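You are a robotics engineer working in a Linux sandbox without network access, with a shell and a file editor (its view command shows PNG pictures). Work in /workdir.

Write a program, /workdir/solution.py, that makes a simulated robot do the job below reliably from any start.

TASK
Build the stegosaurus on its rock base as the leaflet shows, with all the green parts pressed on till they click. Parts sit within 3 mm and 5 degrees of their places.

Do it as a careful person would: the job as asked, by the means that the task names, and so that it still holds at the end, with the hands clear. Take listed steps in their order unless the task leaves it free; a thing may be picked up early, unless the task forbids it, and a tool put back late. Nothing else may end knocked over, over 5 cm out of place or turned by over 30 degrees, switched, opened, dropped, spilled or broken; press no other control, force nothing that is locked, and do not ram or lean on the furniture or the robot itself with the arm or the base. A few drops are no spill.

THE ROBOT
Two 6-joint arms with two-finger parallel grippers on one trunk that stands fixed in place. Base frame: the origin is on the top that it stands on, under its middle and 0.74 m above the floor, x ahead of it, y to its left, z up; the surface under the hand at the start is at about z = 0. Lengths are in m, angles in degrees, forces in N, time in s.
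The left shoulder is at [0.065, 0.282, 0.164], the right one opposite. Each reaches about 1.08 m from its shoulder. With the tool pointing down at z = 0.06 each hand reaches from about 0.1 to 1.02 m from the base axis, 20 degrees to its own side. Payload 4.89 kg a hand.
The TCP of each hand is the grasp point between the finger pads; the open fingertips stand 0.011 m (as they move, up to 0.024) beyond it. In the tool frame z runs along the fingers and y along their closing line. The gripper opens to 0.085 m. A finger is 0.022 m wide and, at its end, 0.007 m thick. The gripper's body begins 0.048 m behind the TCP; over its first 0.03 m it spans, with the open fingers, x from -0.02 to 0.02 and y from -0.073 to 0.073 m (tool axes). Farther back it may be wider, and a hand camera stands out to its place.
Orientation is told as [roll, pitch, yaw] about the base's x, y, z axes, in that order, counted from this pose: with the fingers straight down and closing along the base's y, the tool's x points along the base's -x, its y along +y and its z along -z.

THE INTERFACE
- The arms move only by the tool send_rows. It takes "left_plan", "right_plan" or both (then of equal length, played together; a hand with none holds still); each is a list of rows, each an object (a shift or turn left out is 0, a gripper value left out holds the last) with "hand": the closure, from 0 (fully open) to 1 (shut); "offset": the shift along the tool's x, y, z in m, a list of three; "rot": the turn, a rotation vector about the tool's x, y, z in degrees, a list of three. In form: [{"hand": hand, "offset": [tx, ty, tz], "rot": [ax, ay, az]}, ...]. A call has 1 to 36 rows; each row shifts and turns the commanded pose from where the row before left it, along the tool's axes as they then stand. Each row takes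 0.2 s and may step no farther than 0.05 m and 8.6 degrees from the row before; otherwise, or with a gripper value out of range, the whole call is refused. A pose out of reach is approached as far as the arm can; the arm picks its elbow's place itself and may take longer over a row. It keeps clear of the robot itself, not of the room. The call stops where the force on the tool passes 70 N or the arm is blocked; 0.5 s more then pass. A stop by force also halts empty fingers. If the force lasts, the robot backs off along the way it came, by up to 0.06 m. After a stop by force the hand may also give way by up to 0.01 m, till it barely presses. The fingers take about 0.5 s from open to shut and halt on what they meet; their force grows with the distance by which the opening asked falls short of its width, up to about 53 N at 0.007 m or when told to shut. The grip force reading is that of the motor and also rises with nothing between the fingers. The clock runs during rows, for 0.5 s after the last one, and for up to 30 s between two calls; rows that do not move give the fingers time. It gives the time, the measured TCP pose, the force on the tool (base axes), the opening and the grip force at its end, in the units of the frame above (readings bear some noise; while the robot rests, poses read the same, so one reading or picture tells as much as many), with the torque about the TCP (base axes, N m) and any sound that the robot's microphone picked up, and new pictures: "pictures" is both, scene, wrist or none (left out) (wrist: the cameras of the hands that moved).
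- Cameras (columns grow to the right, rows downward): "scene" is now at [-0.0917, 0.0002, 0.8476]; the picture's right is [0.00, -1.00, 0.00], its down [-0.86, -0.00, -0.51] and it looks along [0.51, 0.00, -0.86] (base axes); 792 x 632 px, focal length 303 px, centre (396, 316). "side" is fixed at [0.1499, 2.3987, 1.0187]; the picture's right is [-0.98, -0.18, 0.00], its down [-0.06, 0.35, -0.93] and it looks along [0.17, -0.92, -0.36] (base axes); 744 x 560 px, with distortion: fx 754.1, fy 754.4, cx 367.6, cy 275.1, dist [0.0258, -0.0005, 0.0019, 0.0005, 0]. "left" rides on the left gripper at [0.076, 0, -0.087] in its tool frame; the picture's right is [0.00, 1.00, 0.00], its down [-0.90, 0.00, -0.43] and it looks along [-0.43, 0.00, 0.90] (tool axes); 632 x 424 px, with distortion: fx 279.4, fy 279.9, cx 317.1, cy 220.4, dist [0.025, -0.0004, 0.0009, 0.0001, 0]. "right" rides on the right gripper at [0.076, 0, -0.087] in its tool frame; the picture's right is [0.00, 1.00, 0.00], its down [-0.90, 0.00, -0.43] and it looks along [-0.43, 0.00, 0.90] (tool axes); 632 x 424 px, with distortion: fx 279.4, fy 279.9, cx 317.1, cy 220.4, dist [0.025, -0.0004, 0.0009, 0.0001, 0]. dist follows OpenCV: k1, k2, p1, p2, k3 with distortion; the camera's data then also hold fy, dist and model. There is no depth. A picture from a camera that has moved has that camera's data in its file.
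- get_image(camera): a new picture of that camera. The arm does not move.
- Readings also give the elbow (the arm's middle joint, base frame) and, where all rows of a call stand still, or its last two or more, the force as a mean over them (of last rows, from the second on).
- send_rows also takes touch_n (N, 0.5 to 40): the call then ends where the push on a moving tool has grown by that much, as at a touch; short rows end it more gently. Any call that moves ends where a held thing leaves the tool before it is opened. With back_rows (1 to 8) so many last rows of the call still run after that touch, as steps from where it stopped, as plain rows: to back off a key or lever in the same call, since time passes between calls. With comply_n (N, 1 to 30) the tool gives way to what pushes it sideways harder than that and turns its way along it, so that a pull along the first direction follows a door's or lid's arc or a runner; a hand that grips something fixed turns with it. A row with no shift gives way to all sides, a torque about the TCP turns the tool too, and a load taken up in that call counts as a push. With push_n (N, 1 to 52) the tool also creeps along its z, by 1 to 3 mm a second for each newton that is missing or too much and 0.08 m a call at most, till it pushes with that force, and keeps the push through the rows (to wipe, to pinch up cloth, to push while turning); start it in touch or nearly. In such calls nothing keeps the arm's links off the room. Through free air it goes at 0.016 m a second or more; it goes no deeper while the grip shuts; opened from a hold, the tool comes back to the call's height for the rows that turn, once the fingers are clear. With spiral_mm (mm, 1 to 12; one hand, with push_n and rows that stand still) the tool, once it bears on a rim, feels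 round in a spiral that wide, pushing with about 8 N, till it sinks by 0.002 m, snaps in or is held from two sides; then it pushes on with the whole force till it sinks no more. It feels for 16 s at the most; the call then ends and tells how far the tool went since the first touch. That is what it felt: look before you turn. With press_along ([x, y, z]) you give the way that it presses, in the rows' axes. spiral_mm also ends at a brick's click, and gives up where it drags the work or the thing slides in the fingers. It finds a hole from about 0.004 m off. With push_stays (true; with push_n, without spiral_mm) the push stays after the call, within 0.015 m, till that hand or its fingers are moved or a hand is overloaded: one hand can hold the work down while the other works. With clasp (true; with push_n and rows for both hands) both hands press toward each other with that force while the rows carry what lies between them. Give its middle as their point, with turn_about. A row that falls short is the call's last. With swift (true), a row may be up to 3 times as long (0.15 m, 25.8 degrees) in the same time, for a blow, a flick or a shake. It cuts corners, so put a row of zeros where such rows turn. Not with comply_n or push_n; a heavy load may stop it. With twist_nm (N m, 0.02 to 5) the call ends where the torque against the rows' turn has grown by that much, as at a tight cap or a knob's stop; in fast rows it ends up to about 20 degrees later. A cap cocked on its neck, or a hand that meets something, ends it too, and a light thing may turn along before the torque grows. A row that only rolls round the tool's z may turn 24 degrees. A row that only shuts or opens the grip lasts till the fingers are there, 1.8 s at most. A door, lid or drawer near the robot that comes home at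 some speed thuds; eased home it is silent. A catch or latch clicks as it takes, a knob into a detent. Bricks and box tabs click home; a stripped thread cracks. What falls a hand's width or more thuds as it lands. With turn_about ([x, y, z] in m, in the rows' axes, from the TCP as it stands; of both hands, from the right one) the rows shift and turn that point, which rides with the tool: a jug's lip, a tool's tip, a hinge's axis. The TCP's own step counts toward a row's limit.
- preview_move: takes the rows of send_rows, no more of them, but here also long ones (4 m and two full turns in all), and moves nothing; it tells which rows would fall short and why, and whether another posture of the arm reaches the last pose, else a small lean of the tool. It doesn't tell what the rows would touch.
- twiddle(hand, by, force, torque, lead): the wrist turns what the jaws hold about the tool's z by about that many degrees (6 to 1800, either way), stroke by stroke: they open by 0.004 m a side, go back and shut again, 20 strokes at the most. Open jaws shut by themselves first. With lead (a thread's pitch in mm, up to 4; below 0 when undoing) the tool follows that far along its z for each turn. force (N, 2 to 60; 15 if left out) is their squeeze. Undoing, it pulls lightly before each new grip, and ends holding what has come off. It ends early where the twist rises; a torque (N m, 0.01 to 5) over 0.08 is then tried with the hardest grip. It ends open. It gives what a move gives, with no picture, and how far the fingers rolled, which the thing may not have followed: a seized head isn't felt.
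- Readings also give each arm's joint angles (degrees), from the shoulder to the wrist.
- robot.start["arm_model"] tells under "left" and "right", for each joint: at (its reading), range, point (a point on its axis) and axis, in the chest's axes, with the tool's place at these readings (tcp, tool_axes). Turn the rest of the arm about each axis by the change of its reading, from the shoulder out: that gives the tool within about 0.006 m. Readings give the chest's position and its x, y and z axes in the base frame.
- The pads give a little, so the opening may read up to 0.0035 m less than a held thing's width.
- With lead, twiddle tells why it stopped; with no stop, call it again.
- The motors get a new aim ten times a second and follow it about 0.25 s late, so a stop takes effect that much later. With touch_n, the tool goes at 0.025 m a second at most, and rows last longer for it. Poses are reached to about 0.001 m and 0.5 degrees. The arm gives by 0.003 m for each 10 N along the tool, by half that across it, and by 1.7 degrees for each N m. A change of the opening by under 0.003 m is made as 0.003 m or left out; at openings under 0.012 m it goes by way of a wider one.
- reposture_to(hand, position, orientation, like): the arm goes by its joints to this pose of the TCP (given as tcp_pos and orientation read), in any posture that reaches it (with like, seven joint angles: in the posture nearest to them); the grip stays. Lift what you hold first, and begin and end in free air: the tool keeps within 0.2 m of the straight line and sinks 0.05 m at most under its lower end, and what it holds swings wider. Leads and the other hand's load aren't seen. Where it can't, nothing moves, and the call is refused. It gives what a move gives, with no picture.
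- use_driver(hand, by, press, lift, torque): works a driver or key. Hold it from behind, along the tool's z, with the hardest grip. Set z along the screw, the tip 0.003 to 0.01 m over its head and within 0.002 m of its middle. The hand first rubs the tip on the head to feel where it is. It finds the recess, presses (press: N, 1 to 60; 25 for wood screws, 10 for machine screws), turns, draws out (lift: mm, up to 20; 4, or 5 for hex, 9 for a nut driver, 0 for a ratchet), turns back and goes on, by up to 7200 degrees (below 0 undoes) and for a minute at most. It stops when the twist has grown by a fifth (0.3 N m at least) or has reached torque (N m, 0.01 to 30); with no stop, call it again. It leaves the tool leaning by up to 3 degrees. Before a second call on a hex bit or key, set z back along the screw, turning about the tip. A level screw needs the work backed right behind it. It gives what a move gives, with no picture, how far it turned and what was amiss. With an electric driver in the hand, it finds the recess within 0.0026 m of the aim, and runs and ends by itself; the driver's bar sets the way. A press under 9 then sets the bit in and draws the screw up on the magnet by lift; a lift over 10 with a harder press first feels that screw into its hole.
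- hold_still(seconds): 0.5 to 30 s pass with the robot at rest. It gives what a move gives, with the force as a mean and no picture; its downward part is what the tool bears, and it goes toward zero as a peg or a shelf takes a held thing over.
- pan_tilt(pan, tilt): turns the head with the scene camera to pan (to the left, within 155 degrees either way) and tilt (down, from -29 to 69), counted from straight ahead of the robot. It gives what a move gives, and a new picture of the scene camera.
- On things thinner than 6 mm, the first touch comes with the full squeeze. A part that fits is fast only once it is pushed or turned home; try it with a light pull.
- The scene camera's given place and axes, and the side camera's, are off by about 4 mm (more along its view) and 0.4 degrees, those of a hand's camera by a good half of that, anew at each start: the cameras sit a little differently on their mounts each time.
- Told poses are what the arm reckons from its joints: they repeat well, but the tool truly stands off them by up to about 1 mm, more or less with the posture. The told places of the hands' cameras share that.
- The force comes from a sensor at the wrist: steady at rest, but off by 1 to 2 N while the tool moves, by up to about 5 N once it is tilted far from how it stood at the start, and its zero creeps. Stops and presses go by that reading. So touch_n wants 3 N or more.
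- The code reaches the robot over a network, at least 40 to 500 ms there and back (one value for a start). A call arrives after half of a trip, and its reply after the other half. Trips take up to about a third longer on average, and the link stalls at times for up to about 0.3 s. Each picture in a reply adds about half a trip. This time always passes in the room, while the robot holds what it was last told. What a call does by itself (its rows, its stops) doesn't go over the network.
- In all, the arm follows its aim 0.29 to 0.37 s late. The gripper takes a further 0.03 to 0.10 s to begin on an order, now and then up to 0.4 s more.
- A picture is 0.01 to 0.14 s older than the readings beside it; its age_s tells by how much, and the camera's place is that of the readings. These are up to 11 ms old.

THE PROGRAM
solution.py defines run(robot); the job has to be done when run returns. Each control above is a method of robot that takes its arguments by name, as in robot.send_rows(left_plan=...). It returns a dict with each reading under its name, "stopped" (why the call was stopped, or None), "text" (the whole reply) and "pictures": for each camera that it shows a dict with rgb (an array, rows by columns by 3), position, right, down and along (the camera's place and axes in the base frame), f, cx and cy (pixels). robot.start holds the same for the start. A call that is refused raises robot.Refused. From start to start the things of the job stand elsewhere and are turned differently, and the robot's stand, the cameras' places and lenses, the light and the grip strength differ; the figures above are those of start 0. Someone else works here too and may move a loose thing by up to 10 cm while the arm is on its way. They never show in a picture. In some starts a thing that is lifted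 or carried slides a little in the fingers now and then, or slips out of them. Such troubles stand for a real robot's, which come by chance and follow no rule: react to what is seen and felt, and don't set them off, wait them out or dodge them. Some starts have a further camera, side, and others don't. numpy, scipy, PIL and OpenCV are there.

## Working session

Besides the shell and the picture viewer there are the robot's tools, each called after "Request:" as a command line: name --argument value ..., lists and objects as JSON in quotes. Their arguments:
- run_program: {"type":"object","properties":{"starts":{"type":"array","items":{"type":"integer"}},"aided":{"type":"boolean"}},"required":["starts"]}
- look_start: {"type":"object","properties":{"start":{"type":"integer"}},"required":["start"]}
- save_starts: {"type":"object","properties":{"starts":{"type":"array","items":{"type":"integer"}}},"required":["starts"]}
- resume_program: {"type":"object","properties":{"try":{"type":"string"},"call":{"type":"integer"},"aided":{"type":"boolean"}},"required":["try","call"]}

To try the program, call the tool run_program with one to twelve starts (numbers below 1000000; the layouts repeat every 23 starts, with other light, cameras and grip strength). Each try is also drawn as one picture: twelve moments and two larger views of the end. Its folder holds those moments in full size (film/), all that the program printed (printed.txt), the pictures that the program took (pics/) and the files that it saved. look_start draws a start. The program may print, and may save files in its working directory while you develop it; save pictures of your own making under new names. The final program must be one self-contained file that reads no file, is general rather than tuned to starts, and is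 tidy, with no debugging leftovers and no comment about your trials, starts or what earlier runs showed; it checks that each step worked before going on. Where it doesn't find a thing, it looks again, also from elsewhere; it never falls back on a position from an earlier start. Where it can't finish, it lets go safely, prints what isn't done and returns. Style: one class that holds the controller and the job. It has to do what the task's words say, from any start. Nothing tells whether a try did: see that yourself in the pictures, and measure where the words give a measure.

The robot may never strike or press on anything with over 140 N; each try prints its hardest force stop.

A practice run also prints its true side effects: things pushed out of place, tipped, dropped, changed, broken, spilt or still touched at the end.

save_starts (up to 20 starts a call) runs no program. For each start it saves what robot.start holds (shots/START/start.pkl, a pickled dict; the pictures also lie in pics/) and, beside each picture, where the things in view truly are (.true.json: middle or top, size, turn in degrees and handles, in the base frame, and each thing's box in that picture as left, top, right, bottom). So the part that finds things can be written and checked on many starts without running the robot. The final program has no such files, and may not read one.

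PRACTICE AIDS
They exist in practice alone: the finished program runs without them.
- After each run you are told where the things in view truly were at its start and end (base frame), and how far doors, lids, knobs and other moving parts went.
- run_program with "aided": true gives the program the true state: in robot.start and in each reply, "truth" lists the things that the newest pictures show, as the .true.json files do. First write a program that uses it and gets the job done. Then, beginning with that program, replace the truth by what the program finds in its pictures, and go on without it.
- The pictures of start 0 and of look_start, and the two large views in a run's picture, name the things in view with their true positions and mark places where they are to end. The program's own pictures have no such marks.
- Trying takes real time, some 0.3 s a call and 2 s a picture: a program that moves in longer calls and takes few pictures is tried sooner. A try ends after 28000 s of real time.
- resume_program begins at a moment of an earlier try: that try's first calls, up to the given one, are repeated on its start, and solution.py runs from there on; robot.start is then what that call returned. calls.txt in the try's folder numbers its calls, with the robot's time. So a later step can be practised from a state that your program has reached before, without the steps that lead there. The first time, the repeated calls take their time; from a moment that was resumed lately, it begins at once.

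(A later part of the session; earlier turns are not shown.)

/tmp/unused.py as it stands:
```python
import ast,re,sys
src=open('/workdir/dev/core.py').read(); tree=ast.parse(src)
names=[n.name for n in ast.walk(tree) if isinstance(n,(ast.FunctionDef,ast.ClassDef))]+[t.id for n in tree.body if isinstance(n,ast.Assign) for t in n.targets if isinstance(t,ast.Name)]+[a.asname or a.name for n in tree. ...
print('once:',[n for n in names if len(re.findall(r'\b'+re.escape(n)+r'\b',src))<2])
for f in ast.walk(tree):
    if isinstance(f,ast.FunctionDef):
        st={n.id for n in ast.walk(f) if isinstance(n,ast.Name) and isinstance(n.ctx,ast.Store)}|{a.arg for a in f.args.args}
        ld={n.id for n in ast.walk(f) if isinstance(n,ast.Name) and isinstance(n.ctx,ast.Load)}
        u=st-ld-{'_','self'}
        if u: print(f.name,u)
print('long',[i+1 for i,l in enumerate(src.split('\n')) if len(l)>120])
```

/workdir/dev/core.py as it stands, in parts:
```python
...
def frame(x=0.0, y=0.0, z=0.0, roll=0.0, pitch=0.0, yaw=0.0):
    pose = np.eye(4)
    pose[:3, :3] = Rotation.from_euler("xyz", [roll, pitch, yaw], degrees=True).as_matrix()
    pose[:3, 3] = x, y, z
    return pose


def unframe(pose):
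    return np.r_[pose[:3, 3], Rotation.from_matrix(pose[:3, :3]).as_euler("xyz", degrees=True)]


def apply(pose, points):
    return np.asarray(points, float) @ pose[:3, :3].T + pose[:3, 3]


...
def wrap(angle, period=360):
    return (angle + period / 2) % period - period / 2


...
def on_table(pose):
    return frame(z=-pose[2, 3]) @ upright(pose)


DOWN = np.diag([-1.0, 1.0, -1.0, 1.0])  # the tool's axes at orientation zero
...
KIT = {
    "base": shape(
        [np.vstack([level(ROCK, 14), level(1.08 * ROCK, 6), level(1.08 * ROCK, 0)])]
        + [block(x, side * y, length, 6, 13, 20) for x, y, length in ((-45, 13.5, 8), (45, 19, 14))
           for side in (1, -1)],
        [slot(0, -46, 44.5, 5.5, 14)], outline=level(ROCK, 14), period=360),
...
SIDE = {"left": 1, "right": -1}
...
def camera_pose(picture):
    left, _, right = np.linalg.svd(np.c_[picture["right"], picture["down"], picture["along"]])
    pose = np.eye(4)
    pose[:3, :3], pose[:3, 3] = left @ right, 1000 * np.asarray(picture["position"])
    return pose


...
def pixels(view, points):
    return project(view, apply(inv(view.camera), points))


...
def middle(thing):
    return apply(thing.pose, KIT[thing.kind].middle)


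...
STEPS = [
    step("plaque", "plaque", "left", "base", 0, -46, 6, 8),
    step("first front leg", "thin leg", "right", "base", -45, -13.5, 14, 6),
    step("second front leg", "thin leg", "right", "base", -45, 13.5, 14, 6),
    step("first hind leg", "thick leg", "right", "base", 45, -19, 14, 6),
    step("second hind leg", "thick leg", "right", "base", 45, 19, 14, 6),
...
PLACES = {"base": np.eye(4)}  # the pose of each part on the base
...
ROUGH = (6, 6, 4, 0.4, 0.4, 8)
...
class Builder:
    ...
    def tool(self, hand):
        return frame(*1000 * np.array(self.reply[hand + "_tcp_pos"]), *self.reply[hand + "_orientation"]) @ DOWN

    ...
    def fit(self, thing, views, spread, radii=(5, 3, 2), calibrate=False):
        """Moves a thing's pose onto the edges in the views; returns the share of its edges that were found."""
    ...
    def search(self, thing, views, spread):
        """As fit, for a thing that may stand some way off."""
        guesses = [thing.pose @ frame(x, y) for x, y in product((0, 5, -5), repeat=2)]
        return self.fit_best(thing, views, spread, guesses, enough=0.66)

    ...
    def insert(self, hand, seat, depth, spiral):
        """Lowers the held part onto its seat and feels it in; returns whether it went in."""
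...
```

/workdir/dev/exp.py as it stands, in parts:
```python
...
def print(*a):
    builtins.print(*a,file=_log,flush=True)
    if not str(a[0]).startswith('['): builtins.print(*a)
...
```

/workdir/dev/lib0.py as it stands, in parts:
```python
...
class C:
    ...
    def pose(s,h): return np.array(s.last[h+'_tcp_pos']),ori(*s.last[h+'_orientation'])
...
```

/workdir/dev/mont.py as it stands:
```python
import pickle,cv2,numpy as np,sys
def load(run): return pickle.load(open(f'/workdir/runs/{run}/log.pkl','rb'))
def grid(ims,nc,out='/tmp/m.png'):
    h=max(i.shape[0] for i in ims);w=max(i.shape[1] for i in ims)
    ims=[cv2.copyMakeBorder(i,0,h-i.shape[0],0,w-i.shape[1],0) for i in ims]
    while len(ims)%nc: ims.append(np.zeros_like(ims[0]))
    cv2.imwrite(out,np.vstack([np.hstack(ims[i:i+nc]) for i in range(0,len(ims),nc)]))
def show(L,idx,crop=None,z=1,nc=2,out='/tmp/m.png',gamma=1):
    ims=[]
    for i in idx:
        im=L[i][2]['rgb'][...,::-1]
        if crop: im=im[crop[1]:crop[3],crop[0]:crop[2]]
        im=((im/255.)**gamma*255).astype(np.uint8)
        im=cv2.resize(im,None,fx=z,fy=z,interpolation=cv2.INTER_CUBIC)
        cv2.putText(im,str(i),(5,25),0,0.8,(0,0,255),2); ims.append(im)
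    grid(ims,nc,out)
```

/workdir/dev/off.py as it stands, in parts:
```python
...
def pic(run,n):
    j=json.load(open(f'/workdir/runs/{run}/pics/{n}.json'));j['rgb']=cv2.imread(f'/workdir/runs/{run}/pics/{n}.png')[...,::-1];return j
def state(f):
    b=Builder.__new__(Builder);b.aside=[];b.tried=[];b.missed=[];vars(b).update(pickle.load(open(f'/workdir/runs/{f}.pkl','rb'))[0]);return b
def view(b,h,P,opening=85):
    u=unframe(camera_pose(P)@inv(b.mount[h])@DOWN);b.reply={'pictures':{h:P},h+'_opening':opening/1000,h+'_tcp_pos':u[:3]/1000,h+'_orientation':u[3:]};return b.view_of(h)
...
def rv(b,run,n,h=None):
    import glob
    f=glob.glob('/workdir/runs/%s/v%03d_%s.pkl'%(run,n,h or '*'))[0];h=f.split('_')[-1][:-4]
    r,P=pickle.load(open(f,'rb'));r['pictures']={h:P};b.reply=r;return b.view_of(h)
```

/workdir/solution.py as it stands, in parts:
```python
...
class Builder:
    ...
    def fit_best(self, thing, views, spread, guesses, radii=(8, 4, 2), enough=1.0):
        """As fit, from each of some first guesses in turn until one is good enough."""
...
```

View /tmp/m.png

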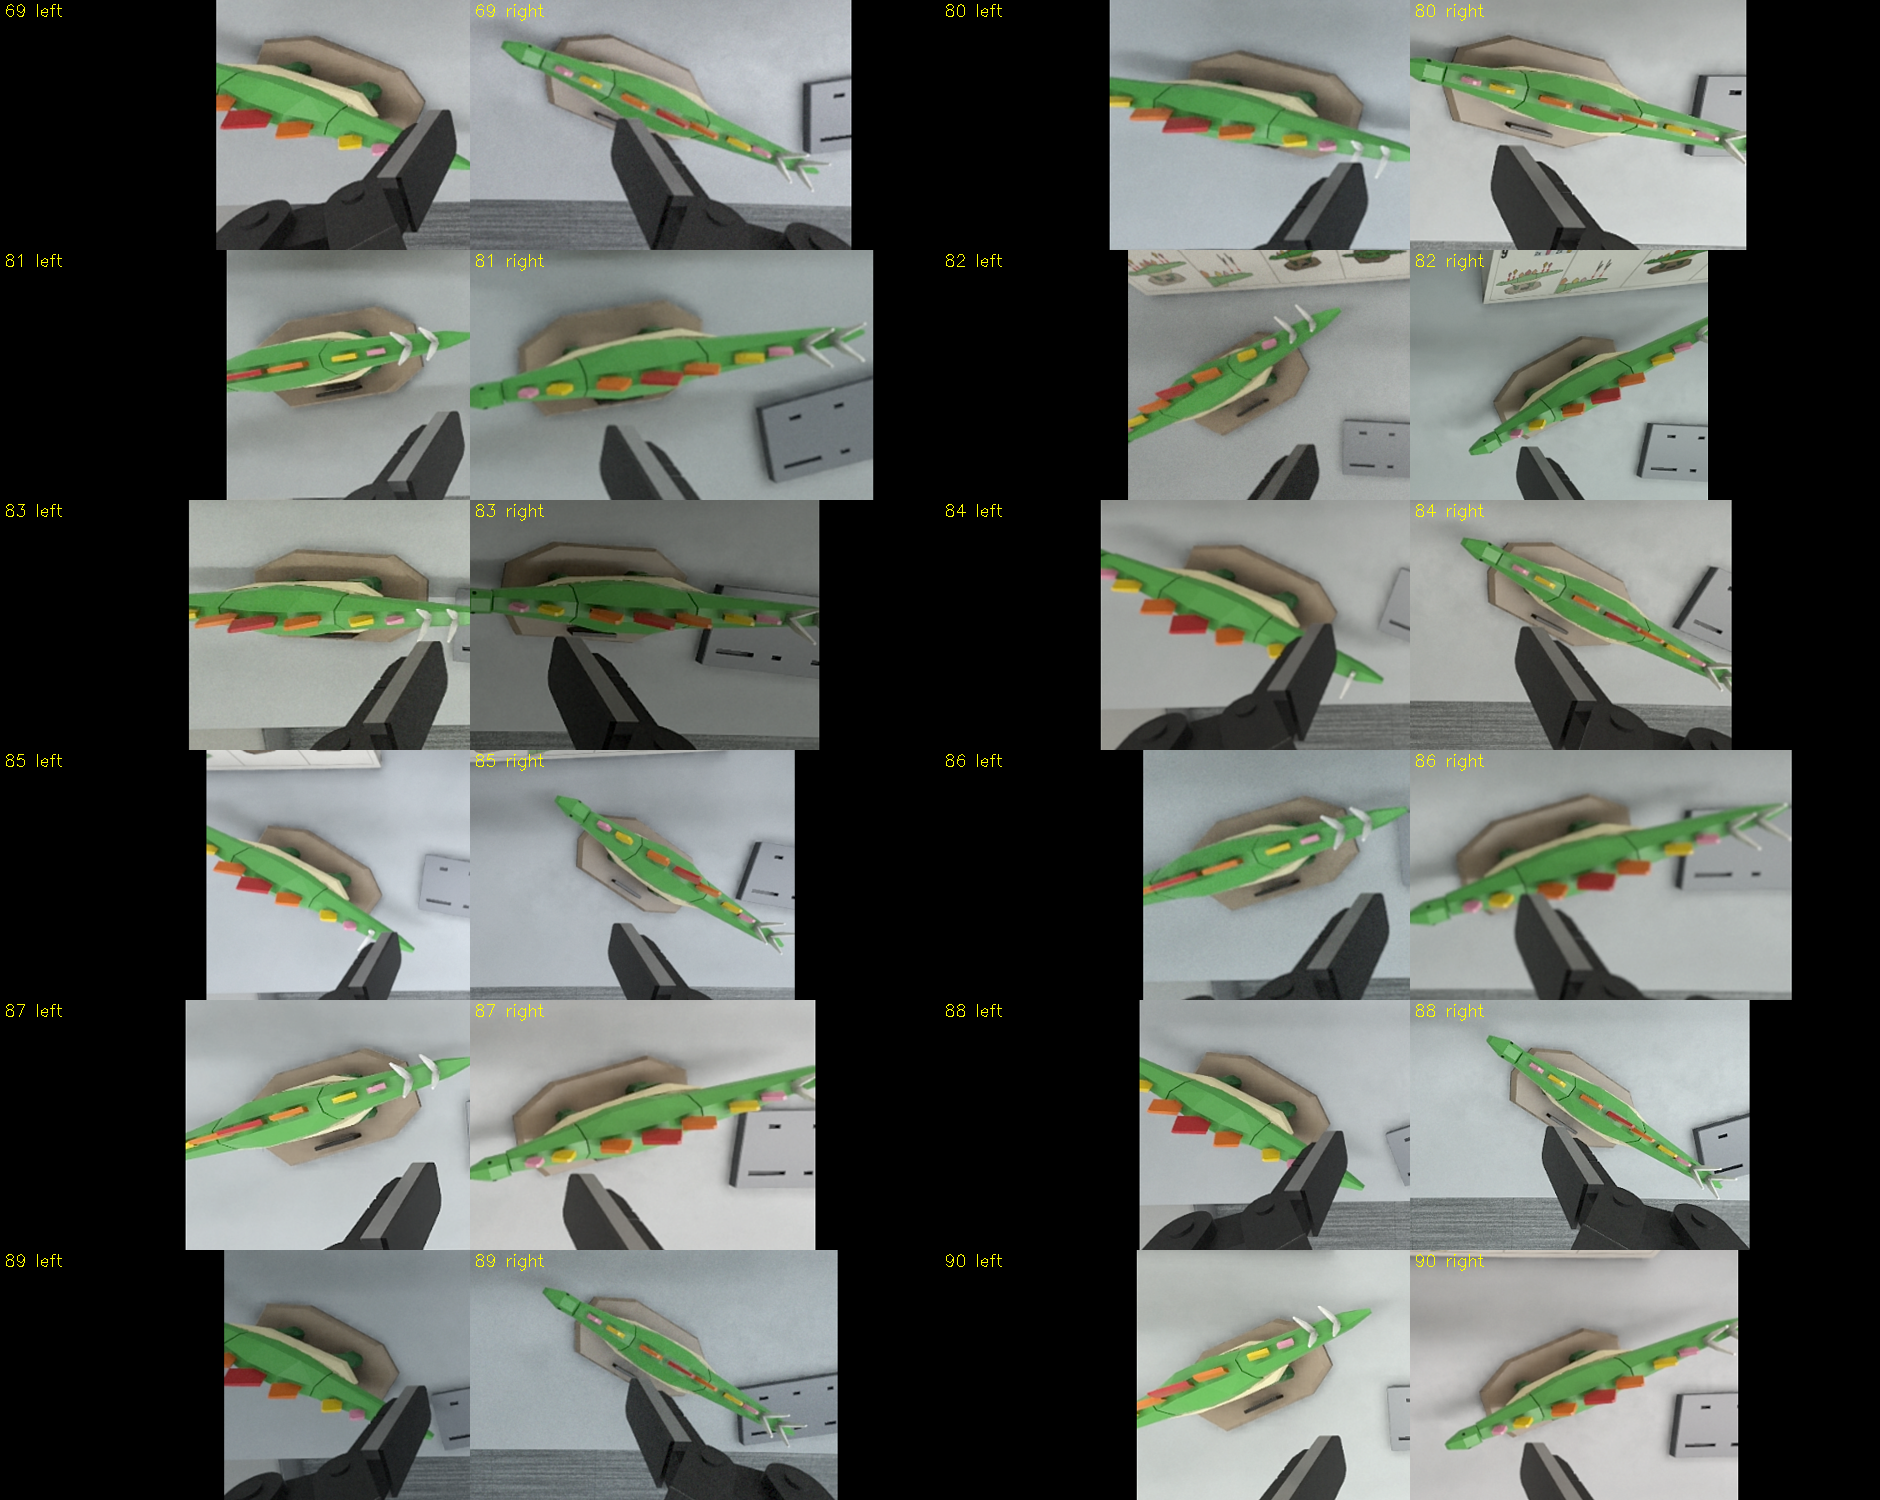

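```bash
cd /workdir; cat > /tmp/meas.py <<'E'
import sys; sys.path.insert(0,'/workdir/dev')
from off import *
import glob,os
# true end places from run 042's reply: base, belly, red, orange x2, 4 small plates, spikes x2, plaque, thin x2, thick x2 (x y z yaw)
T={
69:"517 -72 11 68,515 -71 66 68,515 -71 125 68,529 -36 118 69,500 -106 118 68,484 -148 105 68,474 -175 99 68,547 10 106 69,558 37 101 68,569 65 101 68,580 91 99 68,557 -89 19 68,510 -119 36 68,485 -108 36 68,549 -37 36 68,514 -23 36 68",
80:"482 -33 11 77,480 -34 66 77,480 -34 125 77,471 -71 118 78,488 3 118 77,499 51 106 77,455 -142 99 77,462 -115 105 77,506 80 101 77,519 137 99 77,513 109 101 77,525 -44 19 77,457 -75 36 76,483 -81 36 77,472 14 36 77,509 5 36 77",
81:"474 -80 11 100,473 -82 66 100,473 -82 125 100,479 -119 118 100,466 -44 118 100,487 -164 105 100,492 -191 99 100,458 3 106 99,453 33 101 99,448 63 101 99,443 90 99 99,518 -74 19 100,493 -124 36 99,467 -128 36 100,446 -41 36 100,483 -34 36 100",
82:"450 -28 11 120,449 -30 66 120,449 -30 125 119,430 3 118 119,468 -63 118 120,405 46 106 120,391 71 101 120,490 -102 105 120,504 -126 99 120,376 97 101 120,362 122 99 120,488 -7 19 120,459 -76 36 119,482 -62 36 120,442 18 36 120,409 0 36 119",
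83:"500 -42 11 87,498 -43 66 88,497 -43 125 86,496 -81 118 88,499 -5 118 87,501 44 106 87,493 -154 99 88,494 -126 105 87,502 74 101 88,505 132 99 87,503 104 101 87,544 -45 19 87,509 -88 36 87,482 -87 36 87,519 2 36 87,481 3 36 87",
84:"512 -16 11 64,510 -17 66 63,510 -16 125 63,527 17 118 63,493 -51 118 63,473 -91 105 63,460 -116 99 64,549 61 106 63,563 87 101 63,577 114 101 63,590 139 99 63,551 -37 19 64,502 -63 36 63,478 -51 36 63,547 15 36 63,513 32 36 63",
85:"458 -40 11 57,456 -40 66 58,456 -40 125 57,476 -7 118 57,436 -72 118 58,502 34 106 57,397 -133 99 57,412 -110 105 58,518 60 101 58,534 85 101 58,549 109 99 58,495 -65 19 57,443 -85 36 57,421 -70 36 57,465 8 36 57,496 -12 36 57",
86:"501 -65 11 107,500 -67 66 107,500 -67 125 108,511 -103 118 107,489 -30 118 107,524 -146 105 108,465 45 101 107,474 16 106 107,533 -173 99 108,456 73 101 -73,448 100 99 107,544 -53 19 107,500 -114 36 107,526 -106 36 107,504 -18 36 107,468 -29 36 107",
87:"477 -42 11 107,476 -44 66 107,476 -43 125 107,487 -80 118 107,465 -7 118 107,451 40 106 107,508 -150 99 107,500 -123 105 107,443 69 101 108,434 97 101 107,426 124 99 107,520 -30 19 106,502 -82 36 107,476 -90 36 107,445 -6 36 107,481 5 36 106",
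88:"507 -43 11 58,505 -43 66 58,504 -43 125 58,484 -75 118 58,525 -11 118 58,551 31 106 58,445 -137 99 58,460 -113 105 58,567 56 101 58,597 106 99 58,583 82 101 58,544 -67 19 58,492 -88 36 58,469 -73 36 58,545 -15 36 58,513 6 36 58",
89:"506 -73 11 60,503 -73 66 60,503 -73 125 61,485 -106 118 61,522 -39 118 60,463 -145 105 61,448 -169 99 61,546 3 106 60,561 29 101 60,575 55 101 60,589 79 99 61,543 -96 19 60,469 -105 36 60,493 -118 36 -120,542 -43 36 60,509 -24 36 60",
90:"466 -49 11 114,465 -50 66 114,465 -50 125 114,481 -85 118 114,450 -15 118 114,429 29 106 114,510 -152 99 114,499 -126 105 114,418 57 101 114,405 84 101 114,394 110 99 114,507 -31 19 114,495 -86 36 114,471 -97 36 114,464 -2 36 114,429 -17 36 114"}
names=['base']+[s.name for s in STEPS if s.kind not in('back','neck','tail','head')]
kinds=dict({s.name:s.kind for s in STEPS},base='base')
want=np.array([apply(PLACES[n],KIT[kinds[n]].middle) for n in names])
for n,t in T.items():
    A=np.array([[float(v) for v in p.split()] for p in t.split(',')])
    B=frame(*A[0,:2],yaw=A[0,3])@frame(*-KIT['base'].middle[:2]); loc=apply(inv(B),A[:,:3])
    idx=[norm(want-p,axis=1).argmin() for p in loc]; d=norm(loc-want[idx],axis=1)
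    out='%d: %d places filled, worst %.1f mm (%s), worst turn %.0f deg;'%(n,len(set(idx)),d.max(),names[idx[d.argmax()]],abs(wrap(A[:,3]-A[0,3],180)).max())
    run='042_start%d'%n; V=[]
    b=state('040_start70/outer_spike'); b.loose=[];b.aside=[];b.rack=None;b.held={h:None for h in SIDE};b.tint={};b.mount_error={h:np.eye(4) for h in SIDE}
    b.built={s.name:Record(kind=s.kind,pose=B@PLACES[s.name]) for s in STEPS}; b.built['base']=Record(kind='base',pose=B)
    # last views of each hand; seat errors are taken against the neighbouring part in the same view
    for part,ref,h in (('head','neck','right'),('neck','back','right'),('tail','back','left')):
        f=sorted(glob.glob(f'/workdir/runs/{run}/pics/*_{h}.png'))[-1]; v=view(b,h,pic(run,os.path.basename(f)[:-4]))
        r=b.built[ref]; r.pose=B@PLACES[ref]; sr=b.search(r,[v],(3,3,.3,.2,.2,1.5)); p=b.built[part]; seat=r.pose@inv(PLACES[ref])@PLACES[part]; p.pose=seat
        sp=b.fit(p,[v],(2,2,2,3,3,4),(4,3,2)); e=unframe(inv(seat)@p.pose)
        out+=' %s %.1fmm %.1fdeg (%.2f/%.2f)'%(part,norm(e[:3]),norm(e[3:]),sp,sr)
    print(out)
E
python3 /tmp/meas.py
```

```text
69: 16 places filled, worst 1.7 mm (yellow tail plate), worst turn 1 deg; head 2.8mm 2.0deg (0.81/0.84) neck 0.9mm 1.0deg (0.84/0.85) tail 5.4mm 2.0deg (0.85/0.72)
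80: 16 places filled, worst 1.3 mm (first hind leg), worst turn 1 deg; head 1.8mm 1.4deg (0.88/0.74) neck 3.3mm 2.2deg (0.77/0.83) tail 2.9mm 4.9deg (0.81/0.80)
81: 16 places filled, worst 1.9 mm (yellow tail plate), worst turn 1 deg; head 1.4mm 1.9deg (0.82/0.79) neck 1.6mm 1.2deg (0.79/0.71) tail 2.5mm 2.7deg (0.79/0.68)
82: 16 places filled, worst 1.3 mm (pink tail plate), worst turn 1 deg; head 1.7mm 1.9deg (0.88/0.88) neck 1.2mm 0.9deg (0.90/0.78) tail 1.3mm 0.6deg (0.86/0.85)
83: 16 places filled, worst 2.7 mm (inner spike), worst turn 1 deg; head 1.8mm 0.7deg (0.90/0.87) neck 2.1mm 0.2deg (0.88/0.82) tail 2.1mm 3.0deg (0.83/0.75)
84: 16 places filled, worst 4.2 mm (outer spike), worst turn 1 deg; head 1.4mm 1.6deg (0.91/0.86) neck 1.7mm 1.5deg (0.79/0.88) tail 1.0mm 1.4deg (0.91/0.80)
85: 16 places filled, worst 2.9 mm (outer spike), worst turn 1 deg; head 2.1mm 2.3deg (0.81/0.72) neck 2.3mm 1.4deg (0.81/0.87) tail 3.4mm 3.6deg (0.76/0.76)
86: 16 places filled, worst 1.3 mm (belly), worst turn 1 deg; head 1.9mm 2.4deg (0.76/0.73) neck 1.9mm 3.5deg (0.71/0.74) tail 0.9mm 1.5deg (0.76/0.71)
87: 16 places filled, worst 2.1 mm (pink tail plate), worst turn 1 deg; head 0.9mm 1.8deg (0.89/0.88) neck 0.9mm 0.4deg (0.89/0.78) tail 0.5mm 0.4deg (0.84/0.79)
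88: 16 places filled, worst 1.1 mm (pink neck plate), worst turn 0 deg; head 1.5mm 3.1deg (0.87/0.73) neck 1.5mm 0.7deg (0.79/0.73) tail 1.5mm 1.2deg (0.94/0.85)
89: 16 places filled, worst 2.4 mm (inner spike), worst turn 1 deg; head 2.6mm 0.8deg (0.85/0.75) neck 0.5mm 1.3deg (0.78/0.72) tail 0.5mm 0.2deg (0.94/0.85)
90: 16 places filled, worst 1.5 mm (pink tail plate), worst turn 0 deg; head 2.6mm 1.4deg (0.89/0.80) neck 2.8mm 3.2deg (0.83/0.77) tail 4.9mm 1.5deg (0.82/0.81)
```

```bash
cd /workdir; cat > /tmp/meas2.py <<'E'
src=open('/tmp/meas.py').read(); exec(src[:src.index('for n,t in T.items():')])
from scipy.optimize import least_squares
low=[i for i,n in enumerate(names) if n=='base' or n=='plaque' or 'leg' in n]
def rigid(P,W,yaw0,lim):
    f=lambda q:(apply(frame(q[0],q[1],yaw=q[2]),W)-P)[:,:2].ravel()
    r=least_squares(f,[*P[0,:2],yaw0],bounds=([-1e4,-1e4,yaw0-lim],[1e4,1e4,yaw0+lim])); return frame(r.x[0],r.x[1],yaw=r.x[2])
for n,t in T.items():
    A=np.array([[float(v) for v in p.split()] for p in t.split(',')])
    B=frame(*A[0,:2],yaw=A[0,3])@frame(*-KIT['base'].middle[:2]); idx=np.array([norm(want-p,axis=1).argmin() for p in apply(inv(B),A[:,:3])])
    m=np.isin(idx,low); B=rigid(A[m,:3],want[idx[m]],A[0,3],.5); U=rigid(A[~m,:3],want[idx[~m]],A[0,3],3)
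    d=norm(apply(inv(B),A[:,:3])-want[idx],axis=1); du=norm(apply(inv(U),A[~m,:3])-want[idx[~m]],axis=1); e=unframe(inv(B)@U)
    tailparts=[k for k in range(16) if 'tail' in names[idx[k]] or 'spike' in names[idx[k]]]; neckparts=[k for k in range(16) if 'neck' in names[idx[k]]]
    dz=A[:,2]-want[idx,2]
    print('%d: against base worst %.1f (%s); body on legs dx %.1f dy %.1f yaw %.2f; against body worst %.1f; height error tail %s neck %s'%(n,d.max(),names[idx[d.argmax()]],e[0],e[1],e[5],du.max(),dz[tailparts].round(1),dz[neckparts].round(1)))
E
python3 /tmp/meas2.py
cat > /tmp/meas3.py <<'E'
src=open('/tmp/meas.py').read(); exec(src[:src.index('for n,t in T.items():')])
# head against neck from the right hand's last close view before it takes hold of the head
for n,t in T.items():
    A=np.array([[float(v) for v in p.split()] for p in t.split(',')]); B=frame(*A[1,:2],yaw=A[1,3]); run='042_start%d'%n
    b=state('040_start70/outer_spike'); b.loose=[];b.aside=[];b.rack=None;b.held={h:None for h in SIDE};b.tint={};b.mount_error={h:np.eye(4) for h in SIDE}
    b.built={s.name:Record(kind=s.kind,pose=B@PLACES[s.name]) for s in STEPS if s.name in('neck','head','back','belly')}
    fs=sorted(glob.glob(f'/workdir/runs/{run}/pics/*_right.png')); view(b,'right',pic(run,os.path.basename(fs[0])[:-4]))
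    for f in fs[::-1]:
        P=pic(run,os.path.basename(f)[:-4]); tool=camera_pose(P)@inv(b.mount['right']); goal=B@PLACES['neck']@frame(-73,0,70)@frame(pitch=-20)@DOWN
        if norm((tool-goal)[:3,3])<14 and tool[:3,2]@goal[:3,2]>.995: break
    else: print(n,'no view'); continue
    v=view(b,'right',P,45); r=b.built['neck']; sr=b.search(r,[v],(3,3,1,.3,.3,1.5)); p=b.built['head']; seat=r.pose@inv(PLACES['neck'])@PLACES['head']; p.pose=seat
    sp=b.fit(p,[v],(2,2,2,3,3,4),(4,3,2)); e=unframe(inv(seat)@p.pose); print(n,os.path.basename(f),'head on neck',e,'%.1f mm %.1f deg (%.2f/%.2f)'%(norm(e[:3]),norm(e[3:]),sp,sr))
E
python3 /tmp/meas3.py
```

```text
69: against base worst 1.5 (yellow tail plate); body on legs dx 0.6 dy -0.0 yaw 0.40; against body worst 1.0; height error tail [ 0.8  0.8 -0.2  0.3] neck [-0.2  0.3]
80: against base worst 1.2 (yellow tail plate); body on legs dx -0.0 dy 0.3 yaw 0.20; against body worst 1.0; height error tail [ 0.8  0.8  0.3 -0.2] neck [ 0.3 -0.2]
81: against base worst 1.4 (yellow tail plate); body on legs dx -0.4 dy -0.5 yaw -0.05; against body worst 1.1; height error tail [ 0.8  0.8 -0.2  0.3] neck [-0.2  0.3]
82: against base worst 1.6 (pink tail plate); body on legs dx -0.4 dy -0.6 yaw -0.10; against body worst 1.2; height error tail [ 0.8  0.8 -0.2  0.3] neck [-0.2  0.3]
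83: against base worst 2.0 (inner spike); body on legs dx -0.4 dy 0.4 yaw 0.46; against body worst 1.1; height error tail [ 0.8  0.8  0.3 -0.2] neck [ 0.3 -0.2]
84: against base worst 2.5 (outer spike); body on legs dx -0.2 dy -0.3 yaw -0.51; against body worst 1.0; height error tail [ 0.8  0.8 -0.2  0.3] neck [-0.2  0.3]
85: against base worst 2.7 (outer spike); body on legs dx 0.1 dy 0.3 yaw 0.79; against body worst 1.1; height error tail [ 0.8  0.8 -0.2  0.3] neck [ 0.3 -0.2]
86: against base worst 1.1 (belly); body on legs dx -0.3 dy -0.2 yaw 0.01; against body worst 1.0; height error tail [ 0.8  0.8 -0.2  0.3] neck [-0.2  0.3]
87: against base worst 1.5 (pink tail plate); body on legs dx -0.3 dy -0.1 yaw -0.26; against body worst 1.1; height error tail [ 0.8  0.8 -0.2  0.3] neck [ 0.3 -0.2]
88: against base worst 2.1 (outer spike); body on legs dx -0.5 dy 0.2 yaw 0.35; against body worst 1.2; height error tail [ 0.8  0.8  0.3 -0.2] neck [ 0.3 -0.2]
89: against base worst 1.4 (inner spike); body on legs dx -0.2 dy 0.1 yaw 0.36; against body worst 1.0; height error tail [ 0.8  0.8 -0.2  0.3] neck [-0.2  0.3]
90: against base worst 1.4 (pink tail plate); body on legs dx 0.1 dy -0.4 yaw -0.10; against body worst 1.1; height error tail [ 0.8  0.8 -0.2  0.3] neck [ 0.3 -0.2]
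69 563_right.png head on neck [-0.41  0.7   0.67  2.03 -2.74 -0.04] 1.1 mm 3.4 deg (0.66/0.85)
80 417_right.png head on neck [ 0.29 -0.37 -0.25  0.41  0.79  0.43] 0.5 mm 1.0 deg (0.80/0.74)
81 369_right.png head on neck [-1.27  0.39  0.98  0.19 -0.54 -0.39] 1.7 mm 0.7 deg (0.59/0.73)
82 422_right.png head on neck [-0.55  0.32  0.6   0.98 -1.5   0.13] 0.9 mm 1.8 deg (0.69/0.87)
83 412_right.png head on neck [-0.96  0.08  0.32  0.17 -0.18 -0.14] 1.0 mm 0.3 deg (0.72/0.86)
84 356_right.png head on neck [ 0.39  0.32 -0.18  1.53 -2.81  0.54] 0.5 mm 3.2 deg (0.59/0.94)
85 353_right.png head on neck [-1.02  0.55  1.88  2.03 -0.96  1.07] 2.2 mm 2.5 deg (0.75/0.87)
86 776_right.png head on neck [ 0.78  0.57 -1.72  0.99 -0.04  1.51] 2.0 mm 1.8 deg (0.43/0.55)
87 340_right.png head on neck [-1.   -0.11  1.25  0.86 -3.23  1.11] 1.6 mm 3.5 deg (0.65/0.85)
88 362_right.png head on neck [ 0.94 -0.08 -0.79  0.23 -0.77  0.35] 1.2 mm 0.9 deg (0.76/0.86)
89 466_right.png head on neck [ 0.54  0.3   0.2   0.92 -3.47 -0.02] 0.7 mm 3.6 deg (0.67/0.83)
90 476_right.png head on neck [ 0.53 -0.13 -0.47 -0.15 -0.81  0.57] 0.7 mm 1.0 deg (0.71/0.74)
```

```bash
cd /workdir; cat > /tmp/slack.py <<'E'
import sys; sys.path.insert(0,'/workdir/dev')
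from off import *
import glob,os
from multiprocessing import Pool
def one(run):
    try: b=state(run+'/outer_spike')
    except Exception: return None
    b.stray=None; b.held={h:None for h in SIDE}; b.loose=[]
    ns=sorted(int(os.path.basename(f)[1:].split('_')[0]) for f in glob.glob(f'/workdir/runs/{run}/v*_left.pkl'))
    seat=b.built['tail'].pose@frame(104,0,6.5)
    for n in ns[::-1]:
        try: v=rv(b,run,n,'left')
        except Exception: continue
        if v.tool[2,3]<230 and norm((v.tool-seat)[:2,3])<60: break
    else: return None
    base,tail=b.built['base'],b.built['tail']
    b.built['outer spike']=Record(kind='spike',pose=seat)
    st=b.search(tail,[v],(3,3,.3,.1,.1,1.5)); sb=b.search(base,[v],(3,3,.3,.1,.1,1.5))
    e=unframe(inv(base.pose)@tail.pose@inv(PLACES['tail'])); s=apply(inv(base.pose)@tail.pose,(104,0,6.5))-PLACES['outer spike'][:3,3]
    return '%s yaw %5.2f  spike seat off %s  %.1f  (%.2f/%.2f)'%(run,e[5],s,norm(s[:2]),st,sb)
runs=sorted(os.path.basename(r) for r in glob.glob('/workdir/runs/03[89]_*')+glob.glob('/workdir/runs/040_*'))
for l in Pool(2).map(one,runs): 
    if l: print(l)
E
python3 /tmp/slack.py
```

```text
038_start46 yaw -0.07  spike seat off [ 0.21  0.31 -0.42]  0.4  (0.89/0.84)
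038_start47 yaw  0.20  spike seat off [ 0.52 -0.13 -0.17]  0.5  (0.90/0.85)
038_start48 yaw -0.15  spike seat off [ 0.3  -0.24  0.14]  0.4  (0.90/0.88)
038_start49 yaw -0.44  spike seat off [ 1.15 -0.57 -0.46]  1.3  (0.91/0.79)
038_start50 yaw -0.15  spike seat off [-0.01  0.14  0.15]  0.1  (0.88/0.80)
038_start51 yaw -0.30  spike seat off [-0.02 -1.    0.83]  1.0  (0.92/0.75)
038_start52 yaw -0.44  spike seat off [ 0.61 -1.07  1.07]  1.2  (0.93/0.90)
038_start53 yaw  0.14  spike seat off [0.5  0.96 0.86]  1.1  (0.90/0.89)
038_start54 yaw -0.34  spike seat off [-0.94 -0.1   1.39]  0.9  (0.90/0.73)
038_start55 yaw  0.64  spike seat off [ 0.69  1.81 -0.03]  1.9  (0.91/0.90)
038_start56 yaw  0.10  spike seat off [0.51 1.21 0.39]  1.3  (0.94/0.84)
038_start57 yaw  0.28  spike seat off [-0.25  0.06  0.52]  0.3  (0.90/0.77)
039_start58 yaw -0.28  spike seat off [-0.52 -0.74  1.56]  0.9  (0.91/0.76)
039_start59 yaw -0.97  spike seat off [-1.   -2.05  0.07]  2.3  (0.71/0.61)
039_start60 yaw  0.01  spike seat off [0.08 0.14 0.88]  0.2  (0.89/0.77)
039_start61 yaw -0.26  spike seat off [-0.03 -1.05 -0.13]  1.1  (0.87/0.76)
039_start62 yaw  0.74  spike seat off [ 0.07  1.97 -0.25]  2.0  (0.90/0.80)
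039_start63 yaw  0.31  spike seat off [0.71 1.07 0.22]  1.3  (0.90/0.76)
039_start64 yaw  0.01  spike seat off [0.21 0.14 0.9 ]  0.3  (0.88/0.85)
039_start65 yaw -0.28  spike seat off [-0.1  -0.42  0.71]  0.4  (0.93/0.94)
039_start66 yaw  0.40  spike seat off [0.55 1.65 0.78]  1.7  (0.92/0.87)
039_start67 yaw -0.76  spike seat off [ 0.25 -1.12  0.57]  1.1  (0.92/0.64)
039_start68 yaw  0.09  spike seat off [0.01 1.41 2.01]  1.4  (0.93/0.83)
039_start76 yaw  0.44  spike seat off [0.12 1.03 0.28]  1.0  (0.84/0.86)
040_start70 yaw -1.11  spike seat off [-0.72 -1.81  2.2 ]  1.9  (0.84/0.63)
040_start71 yaw  0.28  spike seat off [-0.73  1.98  2.43]  2.1  (0.90/0.85)
040_start72 yaw  0.39  spike seat off [0.68 2.03 0.56]  2.1  (0.91/0.87)
040_start73 yaw -0.03  spike seat off [-0.11  0.45 -0.12]  0.5  (0.92/0.87)
040_start74 yaw  0.25  spike seat off [-0.43  1.01  0.77]  1.1  (0.88/0.84)
040_start75 yaw -0.08  spike seat off [0.47 0.78 0.77]  0.9  (0.91/0.91)
040_start76 yaw  0.19  spike seat off [ 0.57  0.6  -0.02]  0.8  (0.91/0.83)
040_start77 yaw -0.10  spike seat off [-0.09  1.51  2.17]  1.5  (0.79/0.77)
040_start78 yaw  0.01  spike seat off [ 0.99 -0.18  0.63]  1.0  (0.90/0.87)
040_start79 yaw  0.21  spike seat off [0.44 1.22 0.4 ]  1.3  (0.93/0.91)
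040_start99 yaw  0.11  spike seat off [0.02 0.59 0.4 ]  0.6  (0.93/0.86)
```

```bash
cd /workdir; cat > /tmp/h86.py <<'E'
import sys; sys.path.insert(0,'/workdir/dev')
from off import *
import glob,os
b=state('040_start70/outer_spike')
def near(run,point,radius,hand):
    out=[]
    for f in sorted(glob.glob(f'/workdir/runs/{run}/pics/*_{hand}.png')):
        n=os.path.basename(f)[:-4]; P=pic(run,n); tool=camera_pose(P)@inv(b.mount[hand])
        if norm(tool[:2,3]-point[:2])<radius and tool[2,3]<230: out.append((n,P))
    return out
def tile(n,P,point,z):
    v=Record(camera=camera_pose(P),focal=np.array([P['f'],P.get('fy',P['f'])]),centre=np.array([P['cx'],P['cy']])-.5,dist=np.array(P['dist']))
    c=pixels(v,np.array(point,float)); im=cv2.warpAffine(((P['rgb'][...,::-1]/255.)**.75*255).astype(np.uint8),np.array([[z,0,150-z*c[0]],[0,z,130-z*c[1]]]),(300,260),flags=cv2.INTER_CUBIC)
    cv2.putText(im,n,(4,16),0,.55,(0,255,255),1); return im
head=apply(frame(500,-67,yaw=107),(-150,0,85))
L=[(n,P) for n,P in near('042_start86',head,75,'right') if int(n[:3])>300][:15]
ims=[tile(n,P,head,1.7) for n,P in L]
base=np.array([510,-72,14.]); L=near('042_start89',base,130,'right')[4:19]
ims+=[ims[0]*0]*(15-len(ims))+[tile(n,P,base,.8) for n,P in L]; ims+=[ims[0]*0]*(-len(ims)%5)
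cv2.imwrite('/tmp/m.png',np.vstack([np.hstack(ims[i:i+5]) for i in range(0,len(ims),5)]))
b.loose=[];b.aside=[];b.rack=None;b.held={h:None for h in SIDE};b.tint={};b.mount_error={h:np.eye(4) for h in SIDE}
t=Record(kind='base',pose=frame(512,-71,yaw=57)); b.built={'base':t}
for n,P in near('042_start89',base,130,'right')[:24]:
    v=view(b,'right',P); t.pose=on_table(t.pose); s=b.search(t,[v],ROUGH); print(n,unframe(t.pose)[[0,1,5]].round(1),'%.2f'%s,end=' | ')
E
python3 /tmp/h86.py
```

```text
038_right [509.6 -72.2  56.9] 0.79 | 040_right [511.6 -72.2  56.8] 0.80 | 041_right [511.6 -70.4  56.8] 0.73 | 043_right [510.6 -68.7  56.8] 0.81 | 044_right [509.  -68.9  56.8] 0.75 | 109_right [504.4 -74.1  57.8] 0.33 | 110_right [501.9 -72.8  59.8] 0.49 | 121_right [501.1 -73.7  60.7] 0.61 | 124_right [503.4 -72.   60.9] 0.72 | 126_right [500.8 -70.3  60.7] 0.75 | 167_right [502.6 -73.1  60.6] 0.61 | 168_right [502.1 -73.2  60.7] 0.67 | 178_right [502.6 -72.9  60.5] 0.66 | 190_right [502.2 -72.9  60.6] 0.71 | 191_right [502.2 -73.1  60.4] 0.58 | 207_right [502.8 -73.1  60.7] 0.61 | 208_right [502.3 -73.1  60.6] 0.67 | 220_right [501.8 -73.3  60.3] 0.60 | 221_right [502.6 -73.4  60.5] 0.62 | 231_right [502.9 -73.6  60.3] 0.58 | 242_right [502.2 -73.7  60.5] 0.60 | 244_right [502.8 -73.7  60.6] 0.62 | 261_right [503.  -73.7  60.5] 0.54 | 262_right [502.3 -73.9  60.5] 0.64 | 
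```

View /tmp/m.png

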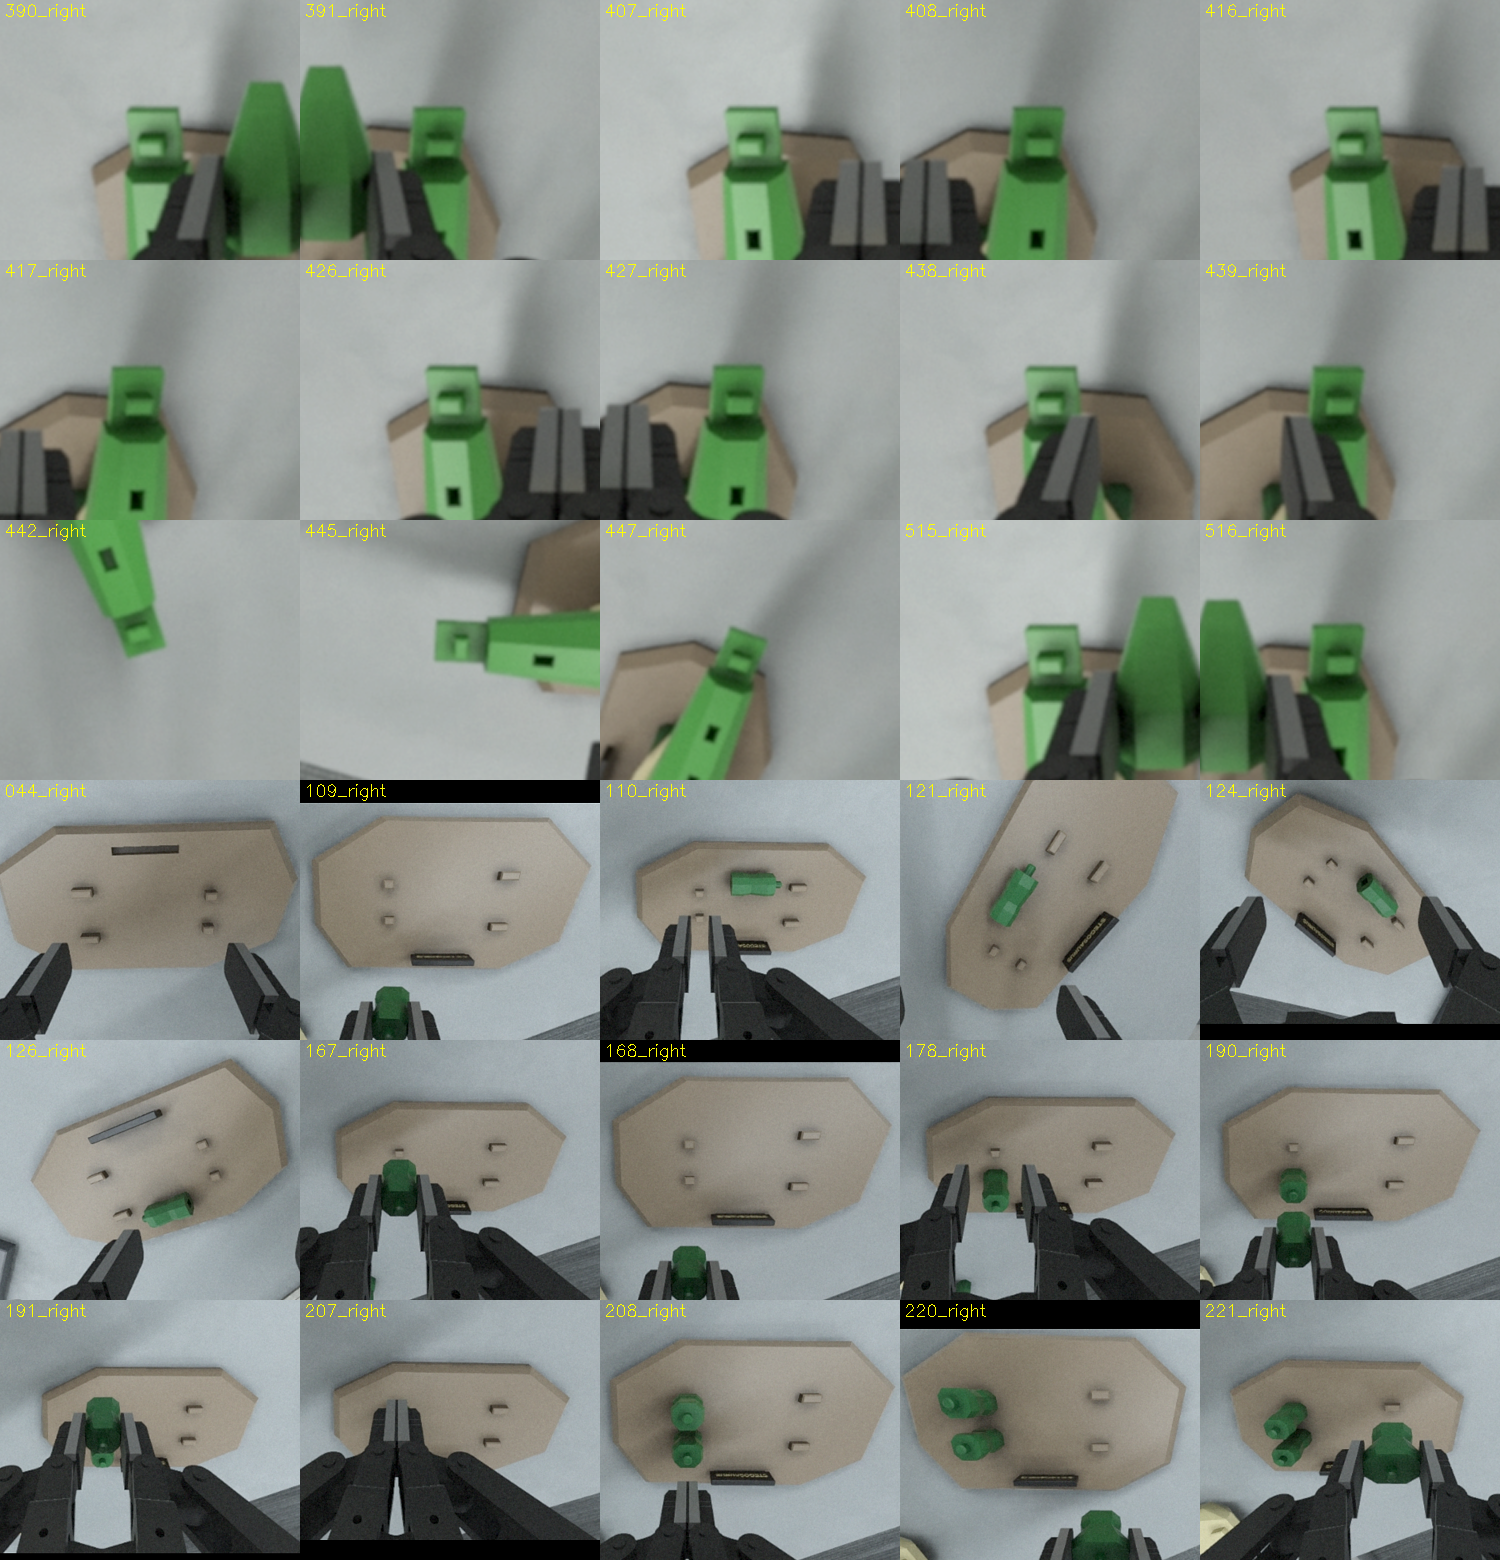

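```bash
cd /workdir; cat > /tmp/h89.py <<'E'
src=open('/tmp/h86.py').read(); exec(src[:src.index('head=apply')])
b.loose=[];b.aside=[];b.rack=None;b.held={h:None for h in SIDE};b.tint={};b.mount_error={h:np.eye(4) for h in SIDE}
t=Record(kind='base',pose=frame(511,-71,yaw=57)); b.built={'base':t}
for n,P in near('042_start89',np.array([510,-72.]),130,'left')[:11]:
    v=view(b,'left',P); p=on_table(t.pose); s=b.fit_best(t,[v],ROUGH,[p,frame(502,-73,yaw=60.5)]); print(n,unframe(t.pose)[[0,1,5]].round(1),'%.2f'%s)
E
python3 /tmp/h89.py; sed -n 58,82p runs/042_start89/calls.txt | tr '\n' ';'; echo
for d in runs/042_*; do cmp -s solution.py $d/solution.py || echo differs $d; done; python3 /tmp/unused.py; grep -nE "open\(|pickle|truth|import (os|sys|json)" solution.py; grep -c "^class " solution.py; cat runs/042_*/printed.txt | sed 's/.*attempt [0-9]*: //' | sort | uniq -c; grep -l slipped runs/042_*/printed.txt | wc -l
```

```text
050_left [512.3 -71.   56.8] 0.83
051_left [512.  -71.3  56.8] 0.85
053_left [512.  -71.9  56.7] 0.78
054_left [511.5 -71.4  56.7] 0.79
056_left [511.6 -71.2  56.8] 0.83
070_left [512.4 -71.3  56.8] 0.75
071_left [512.1 -71.2  56.8] 0.66
082_left [503.9 -72.8  60.5] 0.73
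083_left [503.5 -72.7  60.6] 0.78
094_left [503.5 -72.8  60.5] 0.69
316_left [502.8 -73.   60.4] 0.53
58 124.9 s send_rows;59 143.4 s send_rows;60 145.7 s send_rows;61 147.0 s send_rows;62 147.3 s preview_move;63 149.4 s send_rows;64 151.2 s send_rows;65 153.2 s send_rows;66 156.5 s send_rows;67 161.0 s send_rows;68 166.1 s send_rows;69 168.4 s send_rows;70 169.9 s send_rows;71 171.8 s send_rows;72 173.3 s send_rows;73 173.8 s preview_move;74 177.2 s send_rows;75 177.5 s preview_move;76 180.0 s send_rows;77 182.1 s preview_move;78 184.0 s send_rows;79 185.2 s send_rows;80 187.4 s send_rows;81 189.6 s send_rows;82 190.9 s send_rows;
once: ['__init__']
find_outline {'score'}
long []
1
     12 The stegosaurus is built.
      1 the back is no longer where it was
      1 the base is not where it was
      1 the belly slipped out of the fingers
      1 the head is not on its seat
      2 the neck is no longer where it was
      1 the pink plate slipped out of the fingers
      1 the plaque slipped out of the fingers
      1 the spike slipped out of the fingers
      1 the tail is no longer where it was
      3 the tail slipped out of the fingers
      1 the thick leg slipped out of the fingers
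      1 the thin leg slipped out of the fingers
6
```

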